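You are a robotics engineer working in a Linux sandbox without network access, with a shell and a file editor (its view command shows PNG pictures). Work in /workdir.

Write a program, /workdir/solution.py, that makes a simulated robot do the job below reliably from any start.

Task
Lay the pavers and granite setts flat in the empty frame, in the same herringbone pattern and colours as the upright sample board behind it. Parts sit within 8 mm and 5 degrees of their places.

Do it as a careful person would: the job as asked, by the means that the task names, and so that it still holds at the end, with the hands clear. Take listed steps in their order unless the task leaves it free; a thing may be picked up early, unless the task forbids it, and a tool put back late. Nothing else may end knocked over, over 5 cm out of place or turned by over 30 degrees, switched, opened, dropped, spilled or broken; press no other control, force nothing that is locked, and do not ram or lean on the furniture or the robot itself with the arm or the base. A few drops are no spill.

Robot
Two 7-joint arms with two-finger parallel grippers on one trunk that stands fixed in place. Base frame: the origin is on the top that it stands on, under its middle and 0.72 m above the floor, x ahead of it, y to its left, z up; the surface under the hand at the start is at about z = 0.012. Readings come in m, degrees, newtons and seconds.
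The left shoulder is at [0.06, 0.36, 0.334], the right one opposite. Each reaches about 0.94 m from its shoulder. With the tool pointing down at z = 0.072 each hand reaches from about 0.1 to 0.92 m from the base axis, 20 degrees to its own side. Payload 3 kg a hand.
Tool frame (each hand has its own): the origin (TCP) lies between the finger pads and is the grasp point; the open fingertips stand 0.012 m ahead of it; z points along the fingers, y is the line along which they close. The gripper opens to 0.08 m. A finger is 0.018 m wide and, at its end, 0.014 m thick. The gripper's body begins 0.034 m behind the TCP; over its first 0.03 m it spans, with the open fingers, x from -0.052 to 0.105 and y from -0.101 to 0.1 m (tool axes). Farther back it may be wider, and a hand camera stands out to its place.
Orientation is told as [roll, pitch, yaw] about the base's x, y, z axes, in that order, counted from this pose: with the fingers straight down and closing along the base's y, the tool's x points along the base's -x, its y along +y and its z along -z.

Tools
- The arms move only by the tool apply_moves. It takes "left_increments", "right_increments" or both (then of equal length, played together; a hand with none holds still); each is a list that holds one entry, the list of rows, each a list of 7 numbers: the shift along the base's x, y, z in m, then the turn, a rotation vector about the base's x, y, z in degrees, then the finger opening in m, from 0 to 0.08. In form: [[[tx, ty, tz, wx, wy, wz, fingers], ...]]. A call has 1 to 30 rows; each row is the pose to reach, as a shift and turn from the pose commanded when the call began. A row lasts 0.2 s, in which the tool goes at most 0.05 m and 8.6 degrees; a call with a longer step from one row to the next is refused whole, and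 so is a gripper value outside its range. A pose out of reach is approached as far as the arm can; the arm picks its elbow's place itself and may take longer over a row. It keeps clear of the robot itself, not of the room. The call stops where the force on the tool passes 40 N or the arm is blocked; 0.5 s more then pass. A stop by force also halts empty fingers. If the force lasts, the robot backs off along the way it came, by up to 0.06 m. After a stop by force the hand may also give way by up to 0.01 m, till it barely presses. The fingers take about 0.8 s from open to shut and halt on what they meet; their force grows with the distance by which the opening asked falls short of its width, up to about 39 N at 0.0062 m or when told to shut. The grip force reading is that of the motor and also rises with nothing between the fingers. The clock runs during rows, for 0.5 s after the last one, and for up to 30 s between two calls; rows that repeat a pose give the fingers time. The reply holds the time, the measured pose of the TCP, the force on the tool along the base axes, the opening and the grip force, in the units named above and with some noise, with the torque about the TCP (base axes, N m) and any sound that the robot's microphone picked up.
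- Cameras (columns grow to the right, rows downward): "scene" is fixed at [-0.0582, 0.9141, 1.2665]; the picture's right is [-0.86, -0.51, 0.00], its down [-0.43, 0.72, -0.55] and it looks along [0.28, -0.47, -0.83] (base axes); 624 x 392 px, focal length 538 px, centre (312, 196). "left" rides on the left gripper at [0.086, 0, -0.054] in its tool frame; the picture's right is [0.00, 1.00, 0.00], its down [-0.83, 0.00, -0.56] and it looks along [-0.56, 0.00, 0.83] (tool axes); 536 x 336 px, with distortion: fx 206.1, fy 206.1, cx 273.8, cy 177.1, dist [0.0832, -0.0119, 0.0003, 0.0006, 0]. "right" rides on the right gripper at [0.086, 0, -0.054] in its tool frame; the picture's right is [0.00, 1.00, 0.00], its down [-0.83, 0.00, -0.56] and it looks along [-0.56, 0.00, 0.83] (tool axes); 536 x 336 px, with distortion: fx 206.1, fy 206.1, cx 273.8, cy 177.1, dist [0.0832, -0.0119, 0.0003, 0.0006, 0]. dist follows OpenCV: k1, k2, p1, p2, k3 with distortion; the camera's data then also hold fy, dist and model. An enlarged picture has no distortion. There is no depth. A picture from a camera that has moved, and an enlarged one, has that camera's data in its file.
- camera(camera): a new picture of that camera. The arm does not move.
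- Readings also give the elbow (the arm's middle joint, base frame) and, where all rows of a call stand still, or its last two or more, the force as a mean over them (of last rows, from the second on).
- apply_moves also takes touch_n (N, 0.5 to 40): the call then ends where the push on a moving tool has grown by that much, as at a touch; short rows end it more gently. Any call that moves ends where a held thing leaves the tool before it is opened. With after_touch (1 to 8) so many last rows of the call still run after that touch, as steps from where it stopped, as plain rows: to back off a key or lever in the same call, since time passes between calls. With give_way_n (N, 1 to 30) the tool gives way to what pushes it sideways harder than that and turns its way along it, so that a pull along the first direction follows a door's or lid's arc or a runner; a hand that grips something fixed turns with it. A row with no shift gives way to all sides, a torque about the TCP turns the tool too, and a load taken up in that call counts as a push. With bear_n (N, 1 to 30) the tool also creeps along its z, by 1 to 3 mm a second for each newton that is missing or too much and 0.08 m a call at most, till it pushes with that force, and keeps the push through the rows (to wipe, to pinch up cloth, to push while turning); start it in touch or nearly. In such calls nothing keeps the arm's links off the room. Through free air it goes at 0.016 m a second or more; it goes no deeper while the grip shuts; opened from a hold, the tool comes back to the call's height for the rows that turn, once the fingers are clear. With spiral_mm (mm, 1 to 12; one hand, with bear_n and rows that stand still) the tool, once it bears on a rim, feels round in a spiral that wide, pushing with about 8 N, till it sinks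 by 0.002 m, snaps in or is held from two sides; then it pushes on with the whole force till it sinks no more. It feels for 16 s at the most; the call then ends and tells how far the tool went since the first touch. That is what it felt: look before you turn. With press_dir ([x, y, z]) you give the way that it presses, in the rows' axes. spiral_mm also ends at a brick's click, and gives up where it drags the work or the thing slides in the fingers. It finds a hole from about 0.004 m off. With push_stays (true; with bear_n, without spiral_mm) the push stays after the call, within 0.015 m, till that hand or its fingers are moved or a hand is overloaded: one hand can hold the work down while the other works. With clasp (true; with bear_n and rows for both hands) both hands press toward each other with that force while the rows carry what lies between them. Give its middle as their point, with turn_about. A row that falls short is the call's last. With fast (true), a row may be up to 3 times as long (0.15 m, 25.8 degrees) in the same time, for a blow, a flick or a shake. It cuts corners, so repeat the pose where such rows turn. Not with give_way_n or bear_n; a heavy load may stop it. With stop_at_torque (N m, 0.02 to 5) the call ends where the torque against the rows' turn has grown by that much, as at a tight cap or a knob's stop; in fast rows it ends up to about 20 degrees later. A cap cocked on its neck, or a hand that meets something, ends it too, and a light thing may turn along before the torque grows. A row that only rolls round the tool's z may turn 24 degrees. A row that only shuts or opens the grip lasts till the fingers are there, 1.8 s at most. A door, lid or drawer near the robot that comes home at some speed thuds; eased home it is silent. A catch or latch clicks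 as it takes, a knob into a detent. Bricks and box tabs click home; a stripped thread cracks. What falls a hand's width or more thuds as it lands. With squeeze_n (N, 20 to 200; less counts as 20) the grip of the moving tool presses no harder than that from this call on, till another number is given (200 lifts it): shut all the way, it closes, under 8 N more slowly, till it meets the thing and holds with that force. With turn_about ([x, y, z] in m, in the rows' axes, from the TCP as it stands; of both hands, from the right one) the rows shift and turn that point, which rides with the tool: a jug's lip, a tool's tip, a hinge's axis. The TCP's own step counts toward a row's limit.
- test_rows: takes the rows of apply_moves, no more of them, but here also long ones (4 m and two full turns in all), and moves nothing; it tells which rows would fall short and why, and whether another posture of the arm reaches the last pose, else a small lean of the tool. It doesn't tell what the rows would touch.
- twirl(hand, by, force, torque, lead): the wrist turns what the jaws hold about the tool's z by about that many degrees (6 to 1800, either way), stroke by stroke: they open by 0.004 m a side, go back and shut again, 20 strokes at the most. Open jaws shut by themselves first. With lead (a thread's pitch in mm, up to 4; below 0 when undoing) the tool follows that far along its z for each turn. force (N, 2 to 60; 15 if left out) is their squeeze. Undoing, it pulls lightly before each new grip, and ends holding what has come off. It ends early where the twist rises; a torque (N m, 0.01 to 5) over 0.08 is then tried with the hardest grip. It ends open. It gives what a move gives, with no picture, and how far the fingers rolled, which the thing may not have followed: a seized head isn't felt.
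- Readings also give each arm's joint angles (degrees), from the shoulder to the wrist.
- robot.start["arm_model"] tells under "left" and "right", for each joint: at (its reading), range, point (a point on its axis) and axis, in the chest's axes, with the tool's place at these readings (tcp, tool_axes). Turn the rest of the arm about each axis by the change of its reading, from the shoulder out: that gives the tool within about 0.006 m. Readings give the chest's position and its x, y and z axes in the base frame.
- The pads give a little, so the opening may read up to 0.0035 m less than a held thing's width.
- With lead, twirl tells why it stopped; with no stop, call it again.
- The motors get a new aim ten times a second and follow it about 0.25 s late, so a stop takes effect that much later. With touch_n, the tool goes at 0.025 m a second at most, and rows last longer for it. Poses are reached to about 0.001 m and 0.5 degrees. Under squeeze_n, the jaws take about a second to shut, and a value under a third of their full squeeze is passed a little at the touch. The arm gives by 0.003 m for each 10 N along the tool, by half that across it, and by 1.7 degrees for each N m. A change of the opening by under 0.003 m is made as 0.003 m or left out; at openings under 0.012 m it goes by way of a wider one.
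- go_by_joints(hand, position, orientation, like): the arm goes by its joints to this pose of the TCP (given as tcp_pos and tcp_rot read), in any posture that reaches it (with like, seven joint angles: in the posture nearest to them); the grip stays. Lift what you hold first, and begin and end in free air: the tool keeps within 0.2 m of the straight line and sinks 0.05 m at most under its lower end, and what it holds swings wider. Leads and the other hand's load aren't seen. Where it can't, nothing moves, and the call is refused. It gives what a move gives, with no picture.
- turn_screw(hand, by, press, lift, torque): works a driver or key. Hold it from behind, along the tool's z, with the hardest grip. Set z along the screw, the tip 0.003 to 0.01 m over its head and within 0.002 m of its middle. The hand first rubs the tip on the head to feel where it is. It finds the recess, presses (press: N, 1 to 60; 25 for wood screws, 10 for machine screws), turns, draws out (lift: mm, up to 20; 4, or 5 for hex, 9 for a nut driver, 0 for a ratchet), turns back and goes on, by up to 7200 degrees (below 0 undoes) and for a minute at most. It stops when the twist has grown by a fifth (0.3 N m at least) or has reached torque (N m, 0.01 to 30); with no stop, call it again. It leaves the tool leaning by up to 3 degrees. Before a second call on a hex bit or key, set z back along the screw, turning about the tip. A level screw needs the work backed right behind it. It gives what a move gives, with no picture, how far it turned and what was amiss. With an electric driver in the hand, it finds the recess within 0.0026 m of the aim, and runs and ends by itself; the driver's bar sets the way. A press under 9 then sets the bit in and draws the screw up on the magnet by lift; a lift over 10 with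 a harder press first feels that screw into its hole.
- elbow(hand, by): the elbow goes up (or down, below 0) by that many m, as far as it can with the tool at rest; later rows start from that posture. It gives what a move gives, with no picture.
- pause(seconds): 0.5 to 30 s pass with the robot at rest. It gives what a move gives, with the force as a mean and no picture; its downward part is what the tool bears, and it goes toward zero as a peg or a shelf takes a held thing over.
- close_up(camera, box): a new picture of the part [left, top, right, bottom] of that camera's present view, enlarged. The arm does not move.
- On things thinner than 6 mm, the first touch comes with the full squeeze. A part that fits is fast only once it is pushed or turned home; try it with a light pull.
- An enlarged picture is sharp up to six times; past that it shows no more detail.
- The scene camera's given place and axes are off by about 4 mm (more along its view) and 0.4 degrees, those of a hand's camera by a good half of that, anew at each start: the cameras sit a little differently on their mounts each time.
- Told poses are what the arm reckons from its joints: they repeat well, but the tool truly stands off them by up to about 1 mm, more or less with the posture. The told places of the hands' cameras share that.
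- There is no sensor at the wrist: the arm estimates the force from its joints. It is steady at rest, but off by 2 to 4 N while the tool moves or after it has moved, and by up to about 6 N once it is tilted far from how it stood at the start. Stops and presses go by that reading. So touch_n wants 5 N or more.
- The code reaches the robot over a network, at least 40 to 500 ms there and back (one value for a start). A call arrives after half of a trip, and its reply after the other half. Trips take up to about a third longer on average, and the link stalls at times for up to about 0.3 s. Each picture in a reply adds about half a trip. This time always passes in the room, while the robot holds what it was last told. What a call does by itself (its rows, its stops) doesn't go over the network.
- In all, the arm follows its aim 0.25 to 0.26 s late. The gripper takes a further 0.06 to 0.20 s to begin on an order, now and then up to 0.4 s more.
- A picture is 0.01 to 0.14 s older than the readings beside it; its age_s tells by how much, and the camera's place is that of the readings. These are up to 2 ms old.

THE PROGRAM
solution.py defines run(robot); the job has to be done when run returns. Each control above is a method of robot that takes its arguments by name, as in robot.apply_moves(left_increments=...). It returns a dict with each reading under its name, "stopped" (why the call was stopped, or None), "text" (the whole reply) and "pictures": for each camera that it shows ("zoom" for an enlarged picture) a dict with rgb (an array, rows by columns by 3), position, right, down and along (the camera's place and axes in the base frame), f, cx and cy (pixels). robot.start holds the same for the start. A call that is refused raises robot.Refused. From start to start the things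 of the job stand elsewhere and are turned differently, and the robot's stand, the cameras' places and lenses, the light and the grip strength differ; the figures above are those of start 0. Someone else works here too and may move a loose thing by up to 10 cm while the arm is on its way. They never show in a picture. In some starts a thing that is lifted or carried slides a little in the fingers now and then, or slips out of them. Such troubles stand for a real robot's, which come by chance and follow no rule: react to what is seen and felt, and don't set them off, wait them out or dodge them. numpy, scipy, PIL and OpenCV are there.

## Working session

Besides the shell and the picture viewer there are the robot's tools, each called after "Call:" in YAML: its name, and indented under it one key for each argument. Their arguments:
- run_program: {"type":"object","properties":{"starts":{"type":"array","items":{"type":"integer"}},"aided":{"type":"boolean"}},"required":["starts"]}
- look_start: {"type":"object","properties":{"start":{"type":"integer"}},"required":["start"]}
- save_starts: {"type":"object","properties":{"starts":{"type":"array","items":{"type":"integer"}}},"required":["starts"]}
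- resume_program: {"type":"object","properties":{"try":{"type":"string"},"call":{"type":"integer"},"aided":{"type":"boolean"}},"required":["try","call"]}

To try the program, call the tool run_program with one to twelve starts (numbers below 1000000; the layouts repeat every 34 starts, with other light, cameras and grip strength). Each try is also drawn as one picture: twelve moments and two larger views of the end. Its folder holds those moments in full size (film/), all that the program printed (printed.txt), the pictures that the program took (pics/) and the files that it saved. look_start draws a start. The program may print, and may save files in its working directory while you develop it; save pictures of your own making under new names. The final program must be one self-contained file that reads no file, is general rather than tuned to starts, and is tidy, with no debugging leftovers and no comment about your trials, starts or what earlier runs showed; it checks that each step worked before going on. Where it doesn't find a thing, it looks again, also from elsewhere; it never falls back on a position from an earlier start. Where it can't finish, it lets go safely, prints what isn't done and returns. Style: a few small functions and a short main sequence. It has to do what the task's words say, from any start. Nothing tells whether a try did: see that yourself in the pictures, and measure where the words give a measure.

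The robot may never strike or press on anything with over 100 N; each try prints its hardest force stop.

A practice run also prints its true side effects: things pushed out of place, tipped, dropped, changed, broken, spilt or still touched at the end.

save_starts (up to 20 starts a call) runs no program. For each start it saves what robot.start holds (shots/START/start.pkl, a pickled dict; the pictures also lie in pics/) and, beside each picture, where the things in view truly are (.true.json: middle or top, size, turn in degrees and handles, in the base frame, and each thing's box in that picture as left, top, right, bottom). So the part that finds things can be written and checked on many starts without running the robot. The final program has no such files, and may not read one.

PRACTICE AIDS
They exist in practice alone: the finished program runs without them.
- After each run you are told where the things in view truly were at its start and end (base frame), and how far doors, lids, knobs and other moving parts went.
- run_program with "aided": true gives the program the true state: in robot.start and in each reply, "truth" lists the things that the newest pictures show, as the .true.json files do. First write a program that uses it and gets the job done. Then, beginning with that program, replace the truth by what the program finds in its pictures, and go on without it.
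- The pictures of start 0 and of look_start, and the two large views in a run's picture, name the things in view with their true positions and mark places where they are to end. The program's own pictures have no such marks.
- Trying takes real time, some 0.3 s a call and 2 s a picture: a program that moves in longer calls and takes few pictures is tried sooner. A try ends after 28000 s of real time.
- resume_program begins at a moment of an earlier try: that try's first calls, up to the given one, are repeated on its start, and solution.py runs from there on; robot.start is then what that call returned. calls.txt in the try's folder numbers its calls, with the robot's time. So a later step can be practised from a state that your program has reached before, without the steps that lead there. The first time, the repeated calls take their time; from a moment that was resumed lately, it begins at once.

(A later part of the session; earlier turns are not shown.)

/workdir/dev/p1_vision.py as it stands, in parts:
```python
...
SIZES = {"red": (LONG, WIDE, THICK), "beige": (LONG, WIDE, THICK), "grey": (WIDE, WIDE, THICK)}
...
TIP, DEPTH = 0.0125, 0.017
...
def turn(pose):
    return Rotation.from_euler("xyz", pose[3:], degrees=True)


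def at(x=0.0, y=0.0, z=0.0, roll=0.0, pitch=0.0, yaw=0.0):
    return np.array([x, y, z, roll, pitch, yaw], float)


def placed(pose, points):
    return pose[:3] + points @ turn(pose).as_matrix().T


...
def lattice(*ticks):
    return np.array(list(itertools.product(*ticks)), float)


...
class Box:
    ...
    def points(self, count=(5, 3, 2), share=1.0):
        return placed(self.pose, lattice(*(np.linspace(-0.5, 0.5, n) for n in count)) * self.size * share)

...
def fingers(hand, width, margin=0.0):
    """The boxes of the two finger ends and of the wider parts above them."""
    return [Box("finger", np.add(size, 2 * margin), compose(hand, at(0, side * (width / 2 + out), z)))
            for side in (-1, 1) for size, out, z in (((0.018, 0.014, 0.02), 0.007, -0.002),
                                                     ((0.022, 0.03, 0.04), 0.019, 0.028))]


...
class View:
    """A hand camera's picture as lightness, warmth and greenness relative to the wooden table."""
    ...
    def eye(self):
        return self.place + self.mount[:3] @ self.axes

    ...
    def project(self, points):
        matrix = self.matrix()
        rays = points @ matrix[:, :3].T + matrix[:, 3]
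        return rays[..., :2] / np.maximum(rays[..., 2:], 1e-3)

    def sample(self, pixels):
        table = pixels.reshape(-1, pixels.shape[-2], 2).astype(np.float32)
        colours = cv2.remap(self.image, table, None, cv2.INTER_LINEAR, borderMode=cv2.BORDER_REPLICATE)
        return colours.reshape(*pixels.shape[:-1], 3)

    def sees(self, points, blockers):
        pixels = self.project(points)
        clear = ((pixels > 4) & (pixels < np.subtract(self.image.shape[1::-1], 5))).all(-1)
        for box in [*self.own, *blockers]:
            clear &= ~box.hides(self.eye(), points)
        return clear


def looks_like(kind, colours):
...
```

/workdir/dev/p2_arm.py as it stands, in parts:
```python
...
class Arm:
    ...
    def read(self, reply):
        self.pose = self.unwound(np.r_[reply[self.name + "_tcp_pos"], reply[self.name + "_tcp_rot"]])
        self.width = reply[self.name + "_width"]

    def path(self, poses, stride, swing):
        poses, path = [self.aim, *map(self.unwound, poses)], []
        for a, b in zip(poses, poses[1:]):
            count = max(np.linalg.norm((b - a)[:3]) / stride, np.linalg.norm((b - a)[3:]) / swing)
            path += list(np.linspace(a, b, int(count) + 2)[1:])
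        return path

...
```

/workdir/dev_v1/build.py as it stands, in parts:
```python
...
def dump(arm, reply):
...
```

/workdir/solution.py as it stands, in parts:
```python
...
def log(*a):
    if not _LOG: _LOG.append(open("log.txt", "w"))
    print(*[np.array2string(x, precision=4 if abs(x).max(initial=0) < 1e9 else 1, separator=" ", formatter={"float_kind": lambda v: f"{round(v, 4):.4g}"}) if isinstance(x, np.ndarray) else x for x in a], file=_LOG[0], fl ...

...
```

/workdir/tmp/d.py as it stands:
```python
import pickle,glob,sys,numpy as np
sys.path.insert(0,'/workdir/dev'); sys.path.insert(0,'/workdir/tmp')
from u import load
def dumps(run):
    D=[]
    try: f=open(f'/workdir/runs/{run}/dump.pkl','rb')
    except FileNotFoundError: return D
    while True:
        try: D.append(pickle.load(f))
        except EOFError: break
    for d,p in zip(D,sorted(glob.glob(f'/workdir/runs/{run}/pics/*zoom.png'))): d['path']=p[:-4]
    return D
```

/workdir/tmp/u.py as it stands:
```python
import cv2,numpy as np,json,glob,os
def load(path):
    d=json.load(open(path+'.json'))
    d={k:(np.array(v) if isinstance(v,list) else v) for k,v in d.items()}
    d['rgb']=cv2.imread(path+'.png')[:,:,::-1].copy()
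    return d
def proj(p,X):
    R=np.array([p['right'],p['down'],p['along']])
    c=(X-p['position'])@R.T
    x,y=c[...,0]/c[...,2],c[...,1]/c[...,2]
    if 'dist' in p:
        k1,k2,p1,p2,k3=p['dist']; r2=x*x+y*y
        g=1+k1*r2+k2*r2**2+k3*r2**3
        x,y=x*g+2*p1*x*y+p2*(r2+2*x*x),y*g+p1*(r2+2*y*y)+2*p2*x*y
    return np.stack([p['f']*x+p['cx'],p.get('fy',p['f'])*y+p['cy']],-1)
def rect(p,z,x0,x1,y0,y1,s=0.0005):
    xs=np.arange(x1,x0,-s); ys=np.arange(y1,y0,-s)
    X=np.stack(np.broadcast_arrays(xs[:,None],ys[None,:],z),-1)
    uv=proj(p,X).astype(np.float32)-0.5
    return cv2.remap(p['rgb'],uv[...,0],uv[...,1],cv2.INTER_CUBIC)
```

```bash
cd /workdir
cat > tmp/s4.py <<'E'
import re,sys,glob,numpy as np
from d import *
from p1_vision import *
np.set_printoptions(precision=1,suppress=True,linewidth=200)
def nums(s): return np.array([float(x) for x in s.split()])
for run in sys.argv[1:]:
  rows=[]
  for dd in sorted(glob.glob(f'runs/{run}_start*')):
    L=open(dd+'/log.txt').read().splitlines(); last=None
    for l in L:
        if l.startswith('  lower'): rise=float(l.split()[-1]); slip=False
        if 'SLIP' in l: slip=True; last=None
        m=re.match(r'  (left|right) to \[(.*?)\] (\S+)',l)
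        if m and m[3]=='0': last=nums(m[2])
        m=re.match(r'PUT (\w+) \[(.*?)\]',l)
        if m and last is not None:
            e=nums(m[2])
            if abs(e[:2]).max()>10: continue
            ch=[x for x in L[:L.index(l)] if x.startswith('CHOOSE')][-1]
            goal=nums(ch.split(' to [')[1].rstrip(']'))
            w=turn(goal).apply([e[0],e[1],0]); h=turn(at(yaw=last[5])).inv().apply(w)
            rows.append((m[1]=='grey',rise*1e3,h[0],h[1],e[5],w[0],w[1]))
  r=np.array(rows)
  for g in (0,1):
    for name,k in (('low',r[:,1]<6),('high',r[:,1]>=6)):
        q=r[(r[:,0]==g)&k]
        if len(q): print(run,'grey' if g else 'paver',name,len(q),'rise',q[:,1].mean().round(1),'mean hx,hy,yaw,wx,wy',q[:,2:].mean(0),'sd',q[:,2:].std(0),'max',abs(q[:,2:]).max(0))
E
python3 tmp/s4.py 010 011; grep -E "^  (no|new|kept|lost)" runs/011_start5/log.txt | tail -30 | cut -c1-170; grep "NO CH" runs/011_start{5,12}/log.txt runs/010_start9/log.txt | sed 's/array//g; s/  */ /g' | cut -c1-600
```

```text
010 paver low 11 rise 1.4 mean hx,hy,yaw,wx,wy [-0.5 -0.3  0.2 -0.3 -0. ] sd [0.5 0.4 0.3 0.4 0.7] max [1.6 1.  0.6 0.8 1.6]
010 paver high 31 rise 9.2 mean hx,hy,yaw,wx,wy [-0.5  0.2  0.1 -0.5  0. ] sd [0.8 0.7 0.7 0.7 0.8] max [2.3 1.4 2.6 2.3 2. ]
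010 grey low 7 rise 1.5 mean hx,hy,yaw,wx,wy [0.  0.  0.1 0.  0. ] sd [0.4 0.6 0.4 0.4 0.6] max [0.6 0.8 0.6 0.6 0.8]
010 grey high 16 rise 9.1 mean hx,hy,yaw,wx,wy [-0.  -0.7 -0.  -0.  -0.7] sd [0.9 1.2 0.7 0.9 1.2] max [2.3 2.6 1.8 2.3 2.6]
011 paver low 8 rise 2.0 mean hx,hy,yaw,wx,wy [-0.9 -0.4  0.1 -0.3  0.5] sd [0.7 0.7 0.4 0.6 1.1] max [1.6 1.6 0.7 1.4 1.6]
011 paver high 28 rise 17.5 mean hx,hy,yaw,wx,wy [-0.7 -0.5 -0.  -0.7 -0.1] sd [1.  1.3 0.8 1.1 1.2] max [2.7 2.9 1.7 2.6 3. ]
011 grey low 4 rise 2.0 mean hx,hy,yaw,wx,wy [ 0.3 -0.4  0.   0.3 -0.4] sd [0.3 0.7 0.2 0.3 0.7] max [0.8 1.2 0.4 0.8 1.2]
011 grey high 14 rise 18.5 mean hx,hy,yaw,wx,wy [-0.2  0.1  0.3 -0.2  0.1] sd [1.7 0.7 1.1 1.7 0.7] max [4.6 1.3 2.5 4.6 1.3]
  kept grey [0.2698 0.0368 0.015 0 0 30.42] 1.00,1.00 [-1.153 -0.5028 -0.0395] TRUE [-1.2 -0.2  0.   0.4] t0
  kept grey [0.2654 0.1346 0.015 0 0 15.63] 1.00,1.00 [-1.319 -0.3766 1.784] TRUE [-1.6 -0.4  0.   1.6] t0
  kept grey [0.5024 0.0522 0.027 0 0 -0.1759] 1.00,1.00 [-0.5629 -0.1021 0.4055] TRUE [-0.6 -0.8 -0.   0.8] t0
  kept red [0.5022 -0.0228 0.027 0 0 -92.49] 0.75,1.00 [-0.4342 -0.0263 0.1582] TRUE [-1.8  3.2 -0.  -2.5] t0
  kept red [0.4506 0.0265 0.027 0 0 -91.35] 0.70,1.00 [0.3737 -1.451 0.3089] TRUE [ 0.6  0.5 -0.  -1.3] t0
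  kept beige [0.3729 -0.0003 0.027 0 0 1.644] 1.00,1.00 [-0.8489 -0.5692 0.0702] TRUE [-0.1 -0.3 -0.  -0.4] t0
  kept beige [0.4251 -0.053 0.027 0 0 0.1871] 1.00,1.00 [-0.8219 -1.722 0.4184] TRUE [ 0.1 -2.   0.   0.2] t0
  kept beige [0.5584 0.2573 0.015 0 0 26.15] 1.00,1.00 [0.1798 0.2048 -0.0491] TRUE [0.4 0.3 0.  0.1] t0
  kept grey [0.5033 0.1558 0.027 0 0 0.4196] 1.00,1.00 [0.5097 -0.0237 0.6914] 
  kept beige [0.4253 0.1556 0.027 0 0 0.4839] 1.00,1.00 [-0.3972 -1.484 0.3279] TRUE [ 0.3 -0.4 -0.   0.5] t0
  kept beige [0.4765 0.1047 0.027 0 0 -2.865] 0.94,0.88 [-0.1087 -0.2788 -2.926] TRUE [ 0.5  0.7 -0.  -2.9] t0
  no beige [0.7576 0.5551 0.015 0 0 5] 0.36  
  kept grey [0.2668 0.1345 0.015 0 0 14.2] 1.00,1.00 [1.464 -0.1396 -1.432] TRUE [-0.2 -0.5  0.   0.2] t0
  kept beige [0.5584 0.257 0.015 0 0 25.96] 0.95,1.00 [0.0253 -0.2606 -0.193] TRUE [ 0.4  0.   0.  -0. ] t0
  kept red [0.3458 0.2564 0.015 0 0 -10.15] 1.00,1.00 [0.0262 -0.1449 -0.1031] TRUE [ 0.8 -0.6  0.  -0.2] t0
  kept red [0.3494 0.1295 0.027 0 0 89.43] 0.86,1.00 [0.4795 -0.5674 -0.5822] TRUE [ 0.4 -0.5 -0.  -0.6] t0
  no beige [0.594 0.5304 0.015 0 0 90] 0.38  
  kept grey [0.2421 -0.0458 0.015 0 0 -24.96] 1.00,1.00 [0.9654 0.3558 -1.062] TRUE [ 0.1 -0.8  0.  -1. ] t0
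  kept grey [0.2714 0.037 0.015 0 0 30.27] 1.00,1.00 [1.544 0.2474 -0.1529] TRUE [ 0.4 -0.   0.   0.3] t0
  kept grey [0.2671 0.1349 0.015 0 0 14.43] 0.88,1.00 [0.2998 0.3814 0.2354] TRUE [ 0.1 -0.1  0.   0.4] t0
  kept red [0.3463 0.2564 0.015 0 0 -10.41] 1.00,1.00 [0.4816 -0.0295 -0.2553] TRUE [ 1.3 -0.6  0.  -0.4] t0
  kept beige [0.4254 0.1553 0.027 0 0 0.3697] 1.00,1.00 [0.1434 -0.313 -0.1142] TRUE [ 0.4 -0.7 -0.   0.4] t0
  kept beige [0.4766 0.1031 0.027 0 0 0.1494] 1.00,1.00 [0.0908 -1.63 3.015] TRUE [ 0.6 -0.9 -0.   0.1] t0
  kept grey [0.5032 0.0515 0.027 0 0 -0.7609] 1.00,1.00 [0.7753 -0.7188 -0.585] TRUE [ 0.2 -1.5 -0.   0.2] t0
  kept red [0.5028 -0.0238 0.027 0 0 -92.52] 0.75,1.00 [0.5496 -1.06 -0.0221] TRUE [-1.2  2.2 -0.  -2.5] t0
  kept red [0.4512 0.0277 0.027 0 0 -90.35] 0.75,1.00 [0.5738 1.17 1.002] TRUE [ 1.2  1.7 -0.  -0.3] t0
  kept red [0.4002 0.0762 0.027 0 0 87.9] 1.00,1.00 [0.7808 -1.318 -0.7307] TRUE [ 0.2 -1.8 -0.  -2.1] t0
  kept red [0.3496 0.1297 0.027 0 0 89.28] 0.83,1.00 [0.1409 0.2103 -0.1545] TRUE [ 0.6 -0.3 -0.  -0.7] t0
  kept grey [0.3497 0.0523 0.027 0 0 0.661] 1.00,1.00 [0.1296 -1.655 0.1401] TRUE [ 0.7 -0.7 -0.  -0.3] t0
  kept beige [0.3737 -0.0003 0.027 0 0 1.696] 1.00,1.00 [0.8153 -0.0405 0.0518] TRUE [ 0.7 -0.3 -0.  -0.3] t0
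runs/011_start5/log.txt:NO CHOICE [('red', ([ 0.3595, -0.3545, 0.015 , 0. , 0. , -7.174 ])), ('grey', ([ 0.2427, -0.0453, 0.015 , 0. , 0. , -24.454 ])), ('grey', ([ 0.271 , 0.0373, 0.015 , 0. , 0. , 30.4592])), ('grey', ([ 0.2667, 0.135 , 0.015 , 0. , 0. , 13.8471])), ('beige', ([ 0.5582, 0.2571, 0.015 , 0. , 0. , 26.1976])), ('red', ([ 0.3458, 0.2565, 0.015 , 0. , 0. , -10.0483]))] ['beige']
runs/011_start5/log.txt:NO CHOICE [('red', ([ 0.3587, -0.3549, 0.015 , 0. , 0. , -7.2315])), ('grey', ([ 0.2421, -0.0458, 0.015 , 0. , 0. , -24.9598])), ('grey', ([ 0.2714, 0.037 , 0.015 , 0. , 0. , 30.2668])), ('grey', ([ 0.2671, 0.1349, 0.015 , 0. , 0. , 14.4336])), ('beige', ([ 0.5584, 0.257 , 0.015 , 0. , 0. , 25.9556])), ('red', ([ 0.3463, 0.2564, 0.015 , 0. , 0. , -10.4067]))] ['beige']
runs/011_start12/log.txt:NO CHOICE [('red', ([ 0.402 , -0.3006, 0.015 , 0. , 0. , -3.2117])), ('red', ([ 0.3687, 0.2821, 0.015 , 0. , 0. , 13.862 ])), ('grey', ([0.2305, 0.2763, 0.015 , 0. , 0. , 3.5473])), ('beige', ([ 0.4835, -0.0529, 0.027 , 0. , 0. , 1.1995]))] ['beige']
runs/011_start12/log.txt:NO CHOICE [('red', ([ 0.403 , -0.3025, 0.015 , 0. , 0. , -4.1189])), ('red', ([ 0.3681, 0.2831, 0.015 , 0. , 0. , 13.7558])), ('grey', ([0.2292, 0.2773, 0.015 , 0. , 0. , 3.8421])), ('beige', ([ 0.4844, -0.0539, 0.027 , 0. , 0. , 1.3064]))] ['beige']
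runs/010_start9/log.txt:NO CHOICE [('beige', ([ 0.6007, -0.1885, 0.015 , 0. , 0. , -18.4219])), ('grey', ([ 0.2551, 0.1686, 0.015 , 0. , 0. , -6.02 ])), ('grey', ([ 0.2571, 0.007 , 0.015 , 0. , 0. , 16.6 ])), ('grey', ([ 0.1714, 0.0372, 0.015 , 0. , 0. , -32.6651])), ('red', ([ 0.319, 0.406, 0.015, 0. , 0. , 10.996])), ('red', ([ 0.372 , 0.305 , 0.015 , 0. , 0. , 25.3286]))] ['beige']
runs/010_start9/log.txt:NO CHOICE [('beige', ([ 0.6008, -0.1892, 0.015 , 0. , 0. , -18.3658])), ('grey', ([ 0.2574, 0.1689, 0.015 , 0. , 0. , -4.6034])), ('grey', ([ 0.2607, 0.0064, 0.015 , 0. , 0. , 17.9467])), ('grey', ([ 0.1712, 0.0374, 0.015 , 0. , 0. , -31.3454])), ('red', ([ 0.319 , 0.4057, 0.015 , 0. , 0. , 10.952 ])), ('red', ([ 0.3718, 0.3047, 0.015 , 0. , 0. , 25.2246]))] ['beige']
```

```bash
cd /workdir && grep -n -E "beige \[0.4(7|8)[0-9]* -0.05|picture" runs/011_start12/log.txt | grep -B1 beige | cut -c1-170; cat > tmp/ov.py <<'E'
from d import *
from p1_vision import *
def view(d): return View(load(d['path']),d['mount'],fingers(d['pose'],d['width'],0.004))
KIND={'r':'red','b':'beige','g':'grey'}
def truths(d): return [(Box(KIND[t['name'][0]],SIZES[KIND[t['name'][0]]],at(*t['centre'],yaw=t['yaw'])),t['tilt']) for t in d['truth'] if 'tilt' in t and t['name'].split()[-1] in('paver','sett')]
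def draw(d,boxes,scale=1.5,label=''):
    v=view(d); im=cv2.resize(cv2.imread(d['path']+'.png'),None,fx=scale,fy=scale,interpolation=cv2.INTER_CUBIC)
    for b,c in boxes:
        P=placed(b.pose,np.array([[-1,-1,1],[1,-1,1],[1,1,1],[-1,1,1]])*b.size/2)
        if ((P-v.eye())@v.axes[2]).min()<0.01: continue
        for p in (v.project(P)+0.5)*scale-0.5:
            if abs(p).max()<3000: cv2.circle(im,tuple(int(round(x)) for x in p),2,c,-1)
    cv2.putText(im,label,(5,20),0,0.7,(0,0,255),2)
    return im
def sheet(ims,cols,path='/workdir/tmp/m1.png'):
    while len(ims)%cols: ims.append(ims[0]*0)
    cv2.imwrite(path,np.vstack([np.hstack(ims[i:i+cols]) for i in range(0,len(ims),cols)]))
E
```

```text
423:  picture 69
427:  kept beige [0.4779 -0.054 0.027 0 0 1.213] 0.50,0.96 [1.35 -1.557 1.081] TRUE [4.9 4.  0.  1.2] t0
--
450:  picture 73
452:  kept beige [0.4797 -0.0549 0.027 0 0 1.816] 0.83,1.00 [0.817 -0.134 0.6917] TRUE [ 6.7 -0.9  0.  -0.2] t0
--
476:  picture 77
478:  kept beige [0.4835 -0.0529 0.027 0 0 1.2] 0.64,1.00 [4.903 0.9453 -0.7088] TRUE [10.5  0.1  0.   0.2] t0
485:  picture 78
487:  kept beige [0.4882 -0.054 0.027 0 0 0.7905] 0.88,0.83 [4.66 -1.089 -0.4091] TRUE [15.2 -1.   0.  -0.2] t0
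--
495:  picture 80
501:  kept beige [0.4844 -0.0539 0.027 0 0 1.306] 0.82,0.83 [-3.825 0.1021 0.516] TRUE [11.4 -0.9  0.   0.3] t0
```

```bash
cd /workdir && cat > tmp/s5.py <<'E'
from ov import *
D=dumps('011_start12')
sheet([draw(D[i],[(b,(0,255,0)) for b,_ in truths(D[i])],label=str(i)) for i in (69,73,77,78)],2)
E
python3 tmp/s5.py
```

```text
(no output)
```

View /workdir/tmp/m1.png

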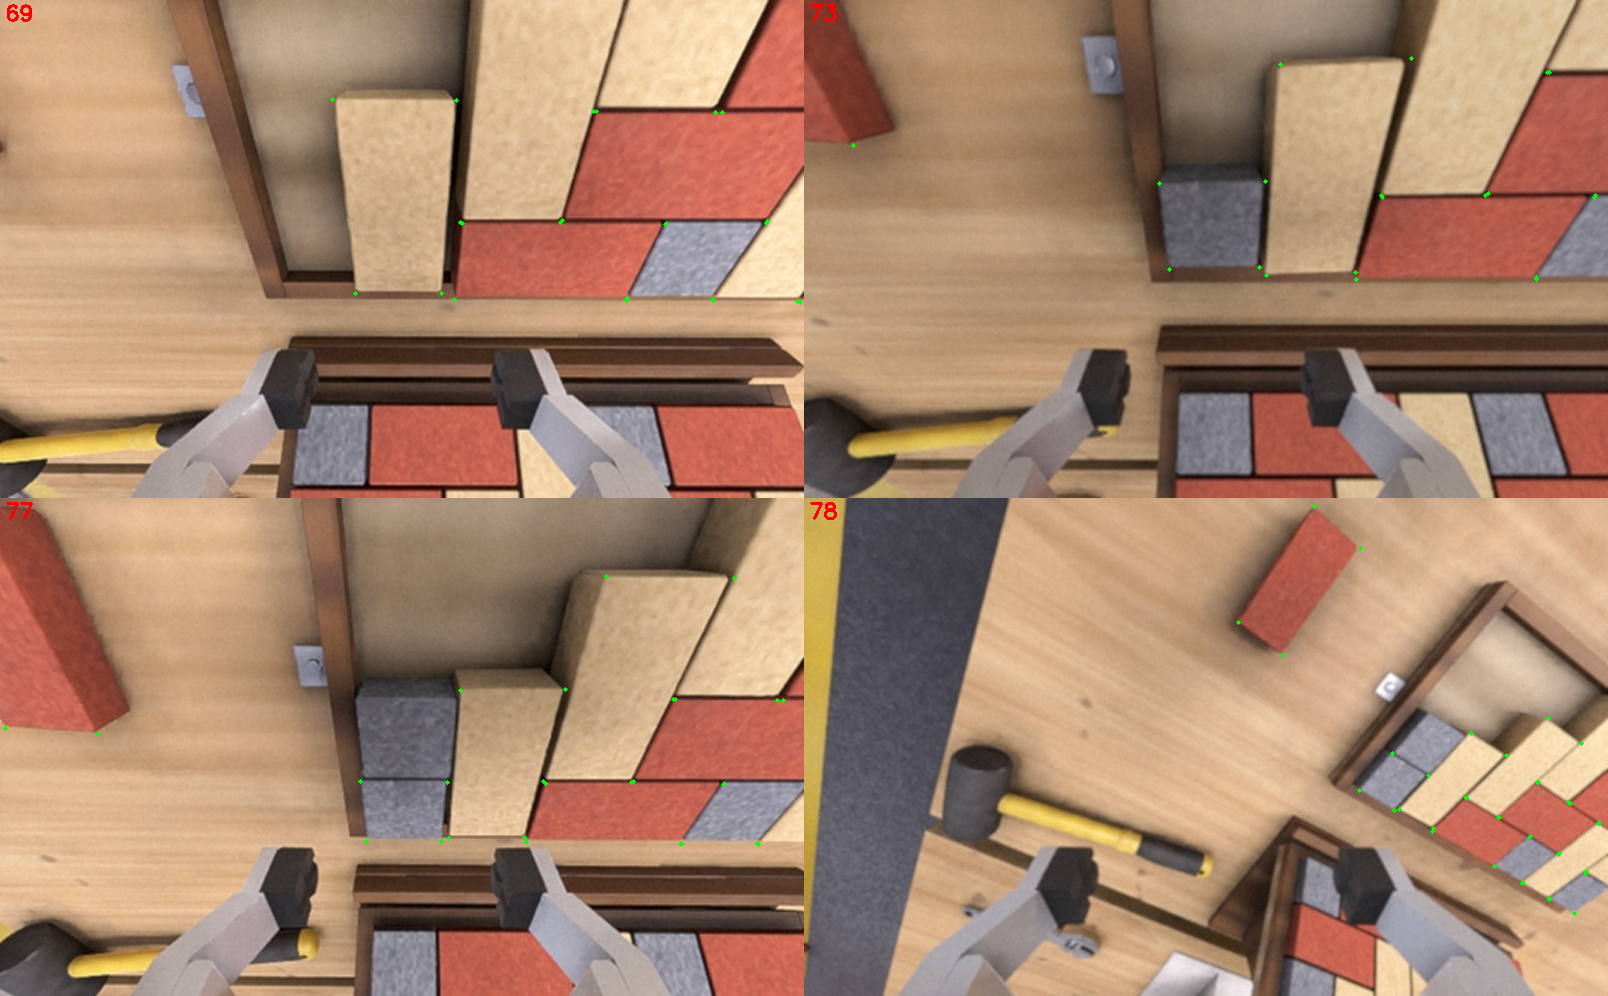

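```bash
cd /workdir && cat > tmp/s6.py <<'E'
from ov import *
import glob,os,pickle
np.set_printoptions(precision=2,suppress=True,linewidth=200)
runs=[os.path.basename(r) for r in sorted(glob.glob('runs/009_*')+glob.glob('runs/010_*')+glob.glob('runs/011_*'))]
out=[]
for run in runs:
    D=dumps(run); base={}
    for i,d in enumerate(D):
        if d['by'] not in('take','put','survey','calibrate') or d['width']<0.055: continue
        p=load(d['path']); v=view(d)
        r,g,b=np.log(p['rgb'].astype(np.float32)+8).transpose(2,0,1); raw=np.dstack([(r+g+b)/3,r-b,2*g-r-b])
        white=(raw-v.image)[0,0]
        base.setdefault(d['hand'],white)
        if d['by']=='calibrate':
            fr=d['frame_pose'] if d['frame_pose'] is not None else None
            continue
        T=truths(d); boxes=[b for b,_ in T]
        if any(t>3 for _,t in T): continue
        for b,t in T:
            pts=b.points((6,4,2),0.8)[1::2]
            if not v.sees(pts,[o for o in boxes if o is not b]).all() or np.linalg.norm(b.pose[:3]-v.eye())>0.42: continue
            v.image,keep=cv2.blur(v.image,(3,3)),v.image
            c=v.sample(v.project(pts)); v.image=keep
            out.append((run,d['hand'],i,b.kind,c,white,base[d['hand']]))
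pickle.dump(out,open('tmp/col.pkl','wb'))
for k in SIZES:
    for name,f in (('perpic',lambda o:o[4]),('fixed',lambda o:o[4]+o[5]-o[6])):
        c=np.concatenate([f(o) for o in out if o[3]==k])
        print(k,name,len(c)//24,np.percentile(c,[0.5,5,50,95,99.5],axis=0).T.round(2).tolist(), 'tint<.7',np.mean([looks_like(k,f(o)).mean()<0.7 for o in out if o[3]==k]).round(3))
w={}
for o in out: w.setdefault(o[:2],[]).append(o[5])
for k in list(w)[:14]: print(k,np.mean(w[k],0),np.std(w[k],0))
E
time python3 tmp/s6.py
```

```text
red perpic 516 [[-0.67, -0.53, -0.33, -0.14, -0.03], [0.28, 0.32, 0.38, 0.44, 0.48], [-0.57, -0.54, -0.5, -0.47, -0.44]] tint<.7 0.0
red fixed 516 [[-0.69, -0.51, -0.25, -0.07, -0.01], [0.29, 0.34, 0.4, 0.46, 0.5], [-0.56, -0.54, -0.5, -0.46, -0.44]] tint<.7 0.0
beige perpic 526 [[-0.11, -0.02, 0.17, 0.33, 0.45], [-0.2, -0.13, -0.06, 0.01, 0.04], [0.01, 0.02, 0.04, 0.07, 0.13]] tint<.7 0.01
beige fixed 526 [[-0.13, 0.0, 0.24, 0.41, 0.48], [-0.18, -0.11, -0.04, 0.01, 0.04], [0.02, 0.03, 0.05, 0.08, 0.13]] tint<.7 0.017
grey perpic 576 [[-0.49, -0.32, -0.08, 0.11, 0.2], [-0.55, -0.53, -0.49, -0.45, -0.36], [-0.17, -0.14, -0.12, -0.1, -0.09]] tint<.7 0.002
grey fixed 576 [[-0.54, -0.33, -0.03, 0.15, 0.24], [-0.56, -0.52, -0.48, -0.44, -0.35], [-0.16, -0.13, -0.11, -0.09, -0.08]] tint<.7 0.012
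('009_start10', 'right') [ 5.15  0.41 -0.04] [0.06 0.02 0.01]
('009_start10', 'left') [5.07 0.32 0.01] [0.09 0.01 0.01]
('009_start11', 'right') [5.12 0.34 0.01] [0.05 0.01 0.  ]
('009_start11', 'left') [5.09 0.28 0.04] [0.07 0.01 0.01]
('009_start12', 'right') [5.01 0.42 0.03] [0.05 0.02 0.  ]
('009_start12', 'left') [5.17 0.41 0.04] [0.09 0.02 0.01]
('009_start2', 'right') [4.97 0.38 0.07] [0.04 0.02 0.  ]
('009_start2', 'left') [5.04 0.34 0.04] [0.06 0.01 0.  ]
('009_start3', 'right') [5.09 0.32 0.05] [0.05 0.01 0.  ]
('009_start3', 'left') [5.21 0.32 0.03] [0.07 0.01 0.  ]
('009_start4', 'right') [4.98 0.39 0.03] [0.06 0.02 0.01]
('009_start4', 'left') [5.1  0.42 0.05] [0.08 0.01 0.  ]
('009_start5', 'right') [5.   0.37 0.01] [0.05 0.01 0.  ]
('009_start5', 'left') [5.08 0.38 0.01] [0.06 0.01 0.  ]
real	0m25.319s
user	0m23.254s
sys	0m1.522s
```

```bash
cd /workdir && cat > tmp/lk.py <<'E'
from ov import *
import glob,os,time
np.set_printoptions(precision=2,suppress=True,linewidth=200)
def border(size,offsets):
    rows=[]
    for out in np.array([[1,0,0],[0,1,0],[-1,0,0],[0,-1,0]]):
        along=np.cross(out,[0,0,1])*size; n=round(np.linalg.norm(along)/0.025)
        t=np.linspace(-0.44,0.44,4*n).reshape(n,4)
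        rows.append((out+[0,0,1])*size/2+t[:,:,None,None]*along+np.array(offsets)[:,None]*out)
    return np.concatenate(rows)
def colours(v,size,poses,offsets):
    B=border(size,offsets)
    R=Rotation.from_euler('xyz',poses[:,3:],degrees=True).as_matrix()
    P=(B.reshape(-1,3)@R.transpose(0,2,1)+poses[:,None,:3])
    return v.sample(v.project(P)).reshape(len(poses),*B.shape[:3],3).mean(2)
W=np.array([1,1,2.])
def dist(a,b): return np.sqrt((a-b)**2@W)
def cases(runs,by,step=1):
    for run in runs:
        for i,d in enumerate(dumps(run)):
            if d['by'] not in by or d['width']<0.055 or i%step: continue
            T=truths(d)
            if any(t>1 for _,t in T): continue
            v=view(d); boxes=[b for b,_ in T]
            for b in boxes:
                if abs(b.pose[:2]-d['pose'][:2]).max()<(0.07 if d['by']!='survey' else 0.3) and v.sees(b.points()[1::2],[o for o in boxes if o is not b]).all() and np.linalg.norm(b.pose[:3]-v.eye())<0.4: yield run,i,d,v,b
if __name__=='__main__':
    G=lattice(np.arange(-6,6.1,1)*1e-3,np.arange(-6,6.1,1)*1e-3,[0],[0],[0],np.arange(-4,4.1,1))
    offs=np.array([-6,-2.5,-1.5,-1,0,0.5,1,1.5,2.5])*1e-3
    I={round(o*1e3,1):k for k,o in enumerate(offs)}
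    def sat(s,a=0.005,b=0.15): return np.log((s+a)/(s+b))
    V={'sym1':lambda c:sat(dist(c(-1),c(1))),
       'sym1.5':lambda c:sat(dist(c(-1.5),c(1.5))),
       'a':lambda c:sat(dist(c(-1.5),c(0.5))),
       'b':lambda c:np.log((dist(c(-1.5),c(0.5))+0.005)/(dist(c(-1.5),c(0.5))+0.1+2*dist(c(-1.5),c(-6)))),
       'c':lambda c:np.log((dist(c(-1),c(1))+0.005)/(dist(c(-1),c(1))+0.1+2*dist(c(-1),c(-6)))),
       'd':lambda c:np.log((dist(c(-1.5),c(0.5))+0.005)/(dist(c(-1.5),c(0.5))+0.1+dist(c(-1.5),c(-6)))),
       'e':lambda c:np.log((dist(c(-1.5),c(0.5))+0.005)/(dist(c(-1.5),c(0.5))+0.2+2*dist(c(-1.5),c(-2.5)))),
       'f':lambda c:np.log((dist(c(-1),c(0.5))+0.005)/(dist(c(-1),c(0.5))+0.2+dist(c(-1),c(-2.5)))),
       }
    runs=[os.path.basename(r) for r in sorted(glob.glob('runs/010_*')+glob.glob('runs/011_*'))]
    E={k:[] for k in V}; meta=[]
    for run,i,d,v,b in cases(runs,('put','take')):
        C=colours(v,b.size,b.pose+G,offs)
        meta.append((d['by']=='put',b.kind,run,i))
        for k,f in V.items():
            s=f(lambda o:C[:,:,I[o]]).mean(1); w=np.exp((s-s.max())*40); e=(G*w[:,None]).sum(0)/w.sum()
            E[k].append((e[0]*1e3,e[1]*1e3,e[5],np.exp(s.max())))
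    put=np.array([m[0] for m in meta])
    for k in V:
        for name,sel in (('put',put),('take',~put)):
            e=np.array(E[k])[sel]; r=np.hypot(e[:,0],e[:,1])
            print(k,name,len(e),'mean',e[:,:3].mean(0),'sd',e[:,:3].std(0),'r',np.percentile(r,[50,95,99,100]),'yaw',np.percentile(abs(e[:,2]),[95,100]),'score',np.percentile(e[:,3],[0,1,5,50]))
E
time python3 tmp/lk.py
```

```text
sym1 put 170 mean [-0.27  0.19  0.01] sd [0.83 0.86 0.38] r [1.06 2.22 2.69 2.74] yaw [0.72 1.13] score [0.58 0.64 0.71 0.8 ]
sym1 take 136 mean [-0.51 -0.05  0.09] sd [0.85 0.76 0.41] r [1.06 2.22 2.45 2.65] yaw [0.74 1.31] score [0.49 0.51 0.56 0.7 ]
sym1.5 put 170 mean [-0.35  0.15  0.01] sd [0.8  0.88 0.34] r [1.04 2.25 2.66 2.75] yaw [0.63 0.98] score [0.63 0.7  0.75 0.84]
sym1.5 take 136 mean [-0.63 -0.02  0.06] sd [0.9  0.8  0.39] r [1.14 2.3  2.88 2.96] yaw [0.68 1.29] score [0.56 0.57 0.6  0.75]
a put 170 mean [-0.36  0.06  0.02] sd [0.71 0.79 0.35] r [0.99 1.84 2.21 2.38] yaw [0.66 0.95] score [0.63 0.66 0.73 0.82]
a take 136 mean [-0.38 -0.01  0.03] sd [0.7  0.75 0.4 ] r [1.01 1.8  2.1  2.31] yaw [0.74 1.11] score [0.53 0.57 0.6  0.73]
b put 170 mean [-0.31  0.08 -0.03] sd [0.72 0.84 0.38] r [1.01 1.94 2.41 2.79] yaw [0.81 1.28] score [0.45 0.47 0.55 0.69]
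b take 136 mean [-0.38  0.05 -0.  ] sd [0.74 0.83 0.42] r [1.   1.96 2.84 3.3 ] yaw [0.92 1.21] score [0.43 0.46 0.49 0.58]
c put 170 mean [-0.36  0.22 -0.03] sd [0.9  1.04 0.48] r [1.09 2.79 3.48 4.21] yaw [0.93 1.68] score [0.33 0.38 0.43 0.53]
c take 136 mean [-0.83  0.02 -0.02] sd [1.38 0.98 0.46] r [1.09 4.1  4.89 5.18] yaw [0.94 1.41] score [0.34 0.35 0.37 0.45]
d put 170 mean [-0.32  0.08 -0.02] sd [0.71 0.82 0.37] r [1.02 1.93 2.38 2.64] yaw [0.75 1.18] score [0.56 0.56 0.65 0.76]
d take 136 mean [-0.38  0.04  0.  ] sd [0.72 0.8  0.4 ] r [1.01 1.93 2.7  3.09] yaw [0.91 1.19] score [0.54 0.55 0.59 0.67]
e put 170 mean [-0.34  0.13  0.03] sd [0.75 0.91 0.37] r [1.03 2.03 2.94 3.37] yaw [0.75 1.03] score [0.4  0.47 0.52 0.64]
e take 136 mean [-0.4   0.05  0.02] sd [0.74 0.8  0.43] r [1.01 1.96 2.47 2.76] yaw [0.95 1.07] score [0.39 0.43 0.44 0.52]
f put 170 mean [-0.35  0.19  0.03] sd [0.8  0.97 0.42] r [1.05 2.29 3.09 3.92] yaw [0.85 1.15] score [0.36 0.41 0.47 0.57]
f take 136 mean [-0.49  0.   -0.01] sd [0.96 0.77 0.45] r [1.03 2.6  2.83 3.31] yaw [0.93 1.41] score [0.34 0.35 0.37 0.45]
real	0m12.692s
user	0m12.073s
sys	0m1.366s
```

```bash
cd /workdir
python3 - <<'E'
import re,glob,numpy as np
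np.set_printoptions(precision=2,suppress=True,linewidth=200)
def nums(s): return np.array([float(x) for x in s.split()])
for f in sorted(glob.glob('runs/009*/log.txt')+glob.glob('runs/01[01]*/log.txt')):
    L=open(f).read()
    c=[nums(m) for m in re.findall(r'calibrated \w+ \[(.*?)\]',L)]
    t=np.array([0.425,round(c[0][1]/0.05)*0.05])
    r=np.array([nums(m) for m in re.findall(r'register \[(.*?)\]',L)])
    print(f[5:16],[((x[:2]-t)*1e3).round(1).tolist()+[round(x[5],2)] for x in c],'reg sd',r[:,[0,1,5]].std(0),'mean',r[:,[0,1,5]].mean(0))
E
```

```text
009_start10 [[0.6, -0.3, np.float64(-0.07)], [0.8, -0.7, np.float64(0.15)]] reg sd [0.22 0.14 0.02] mean [-0.03  0.04  0.  ]
009_start11 [[0.2, -0.3, np.float64(-0.01)], [1.4, 0.6, np.float64(0.01)]] reg sd [0.2  0.18 0.03] mean [-0.02 -0.02 -0.01]
009_start12 [[0.3, -1.4, np.float64(0.04)], [-1.2, -0.5, np.float64(0.02)]] reg sd [0.18 0.2  0.03] mean [-0.01  0.05 -0.01]
009_start2/ [[-0.6, 0.3, np.float64(-0.03)], [0.6, 0.4, np.float64(0.11)]] reg sd [0.24 0.08 0.03] mean [0.32 0.03 0.03]
009_start3/ [[-0.4, -0.6, np.float64(0.02)], [-0.1, 0.8, np.float64(0.02)]] reg sd [0.3  0.08 0.02] mean [-0.17  0.01 -0.01]
009_start4/ [[-0.8, -1.0, np.float64(0.11)], [1.4, -0.5, np.float64(0.16)]] reg sd [0.34 0.24 0.03] mean [1.1  0.06 0.03]
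009_start5/ [[0.1, -1.0, np.float64(0.18)], [0.3, -0.0, np.float64(-0.01)]] reg sd [0.44 0.12 0.03] mean [0.31 0.02 0.01]
009_start6/ [[-0.5, -0.4, np.float64(0.22)], [-1.8, -0.2, np.float64(0.29)]] reg sd [0.63 0.2  0.03] mean [ 0.31 -0.08  0.  ]
009_start7/ [[-0.2, 0.1, np.float64(-0.1)], [0.3, -0.6, np.float64(-0.02)]] reg sd [0.24 0.12 0.02] mean [-0.12  0.03 -0.01]
009_start9/ [[-1.0, 0.3, np.float64(-0.2)], [1.0, 0.1, np.float64(0.46)]] reg sd [0.71 0.22 0.04] mean [ 0.06 -0.    0.01]
010_start11 [[0.1, -0.5, np.float64(-0.01)], [1.3, 0.7, np.float64(0.02)]] reg sd [0.22 0.23 0.03] mean [0.01 0.06 0.  ]
010_start12 [[0.2, -1.3, np.float64(0.03)], [-1.2, -0.2, np.float64(0.04)]] reg sd [0.2  0.21 0.02] mean [-0.07 -0.01 -0.  ]
010_start3/ [[-0.4, -0.2, np.float64(-0.02)], [-0.1, 0.6, np.float64(0.01)]] reg sd [0.28 0.13 0.02] mean [-0.13 -0.05 -0.  ]
010_start5/ [[0.0, -1.0, np.float64(0.19)], [0.2, 0.1, np.float64(-0.02)]] reg sd [0.39 0.18 0.03] mean [ 0.17  0.04 -0.  ]
010_start7/ [[-0.2, 0.1, np.float64(-0.11)], [0.3, -0.6, np.float64(-0.03)]] reg sd [0.25 0.23 0.02] mean [-0.02  0.11  0.  ]
010_start9/ [[-1.0, 0.2, np.float64(-0.23)], [1.2, -0.2, np.float64(0.46)]] reg sd [0.97 0.14 0.04] mean [ 0.15  0.07 -0.01]
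011_start12 [[0.2, -1.4, np.float64(0.04)], [-1.1, -0.5, np.float64(0.14)]] reg sd [0.24 0.23 0.04] mean [-0.04 -0.01 -0.01]
011_start3/ [[-0.3, -0.2, np.float64(0.01)], [-0.1, 0.7, np.float64(0.06)]] reg sd [0.24 0.1  0.02] mean [ 0.08  0.02 -0.  ]
011_start5/ [[-0.1, -1.1, np.float64(0.21)], [0.1, 0.1, np.float64(-0.03)]] reg sd [0.23 0.15 0.02] mean [0.17 0.07 0.01]
011_start7/ [[-0.1, 0.2, np.float64(-0.15)], [0.3, -0.6, np.float64(0.01)]] reg sd [0.26 0.18 0.02] mean [-0.02  0.06 -0.  ]
```

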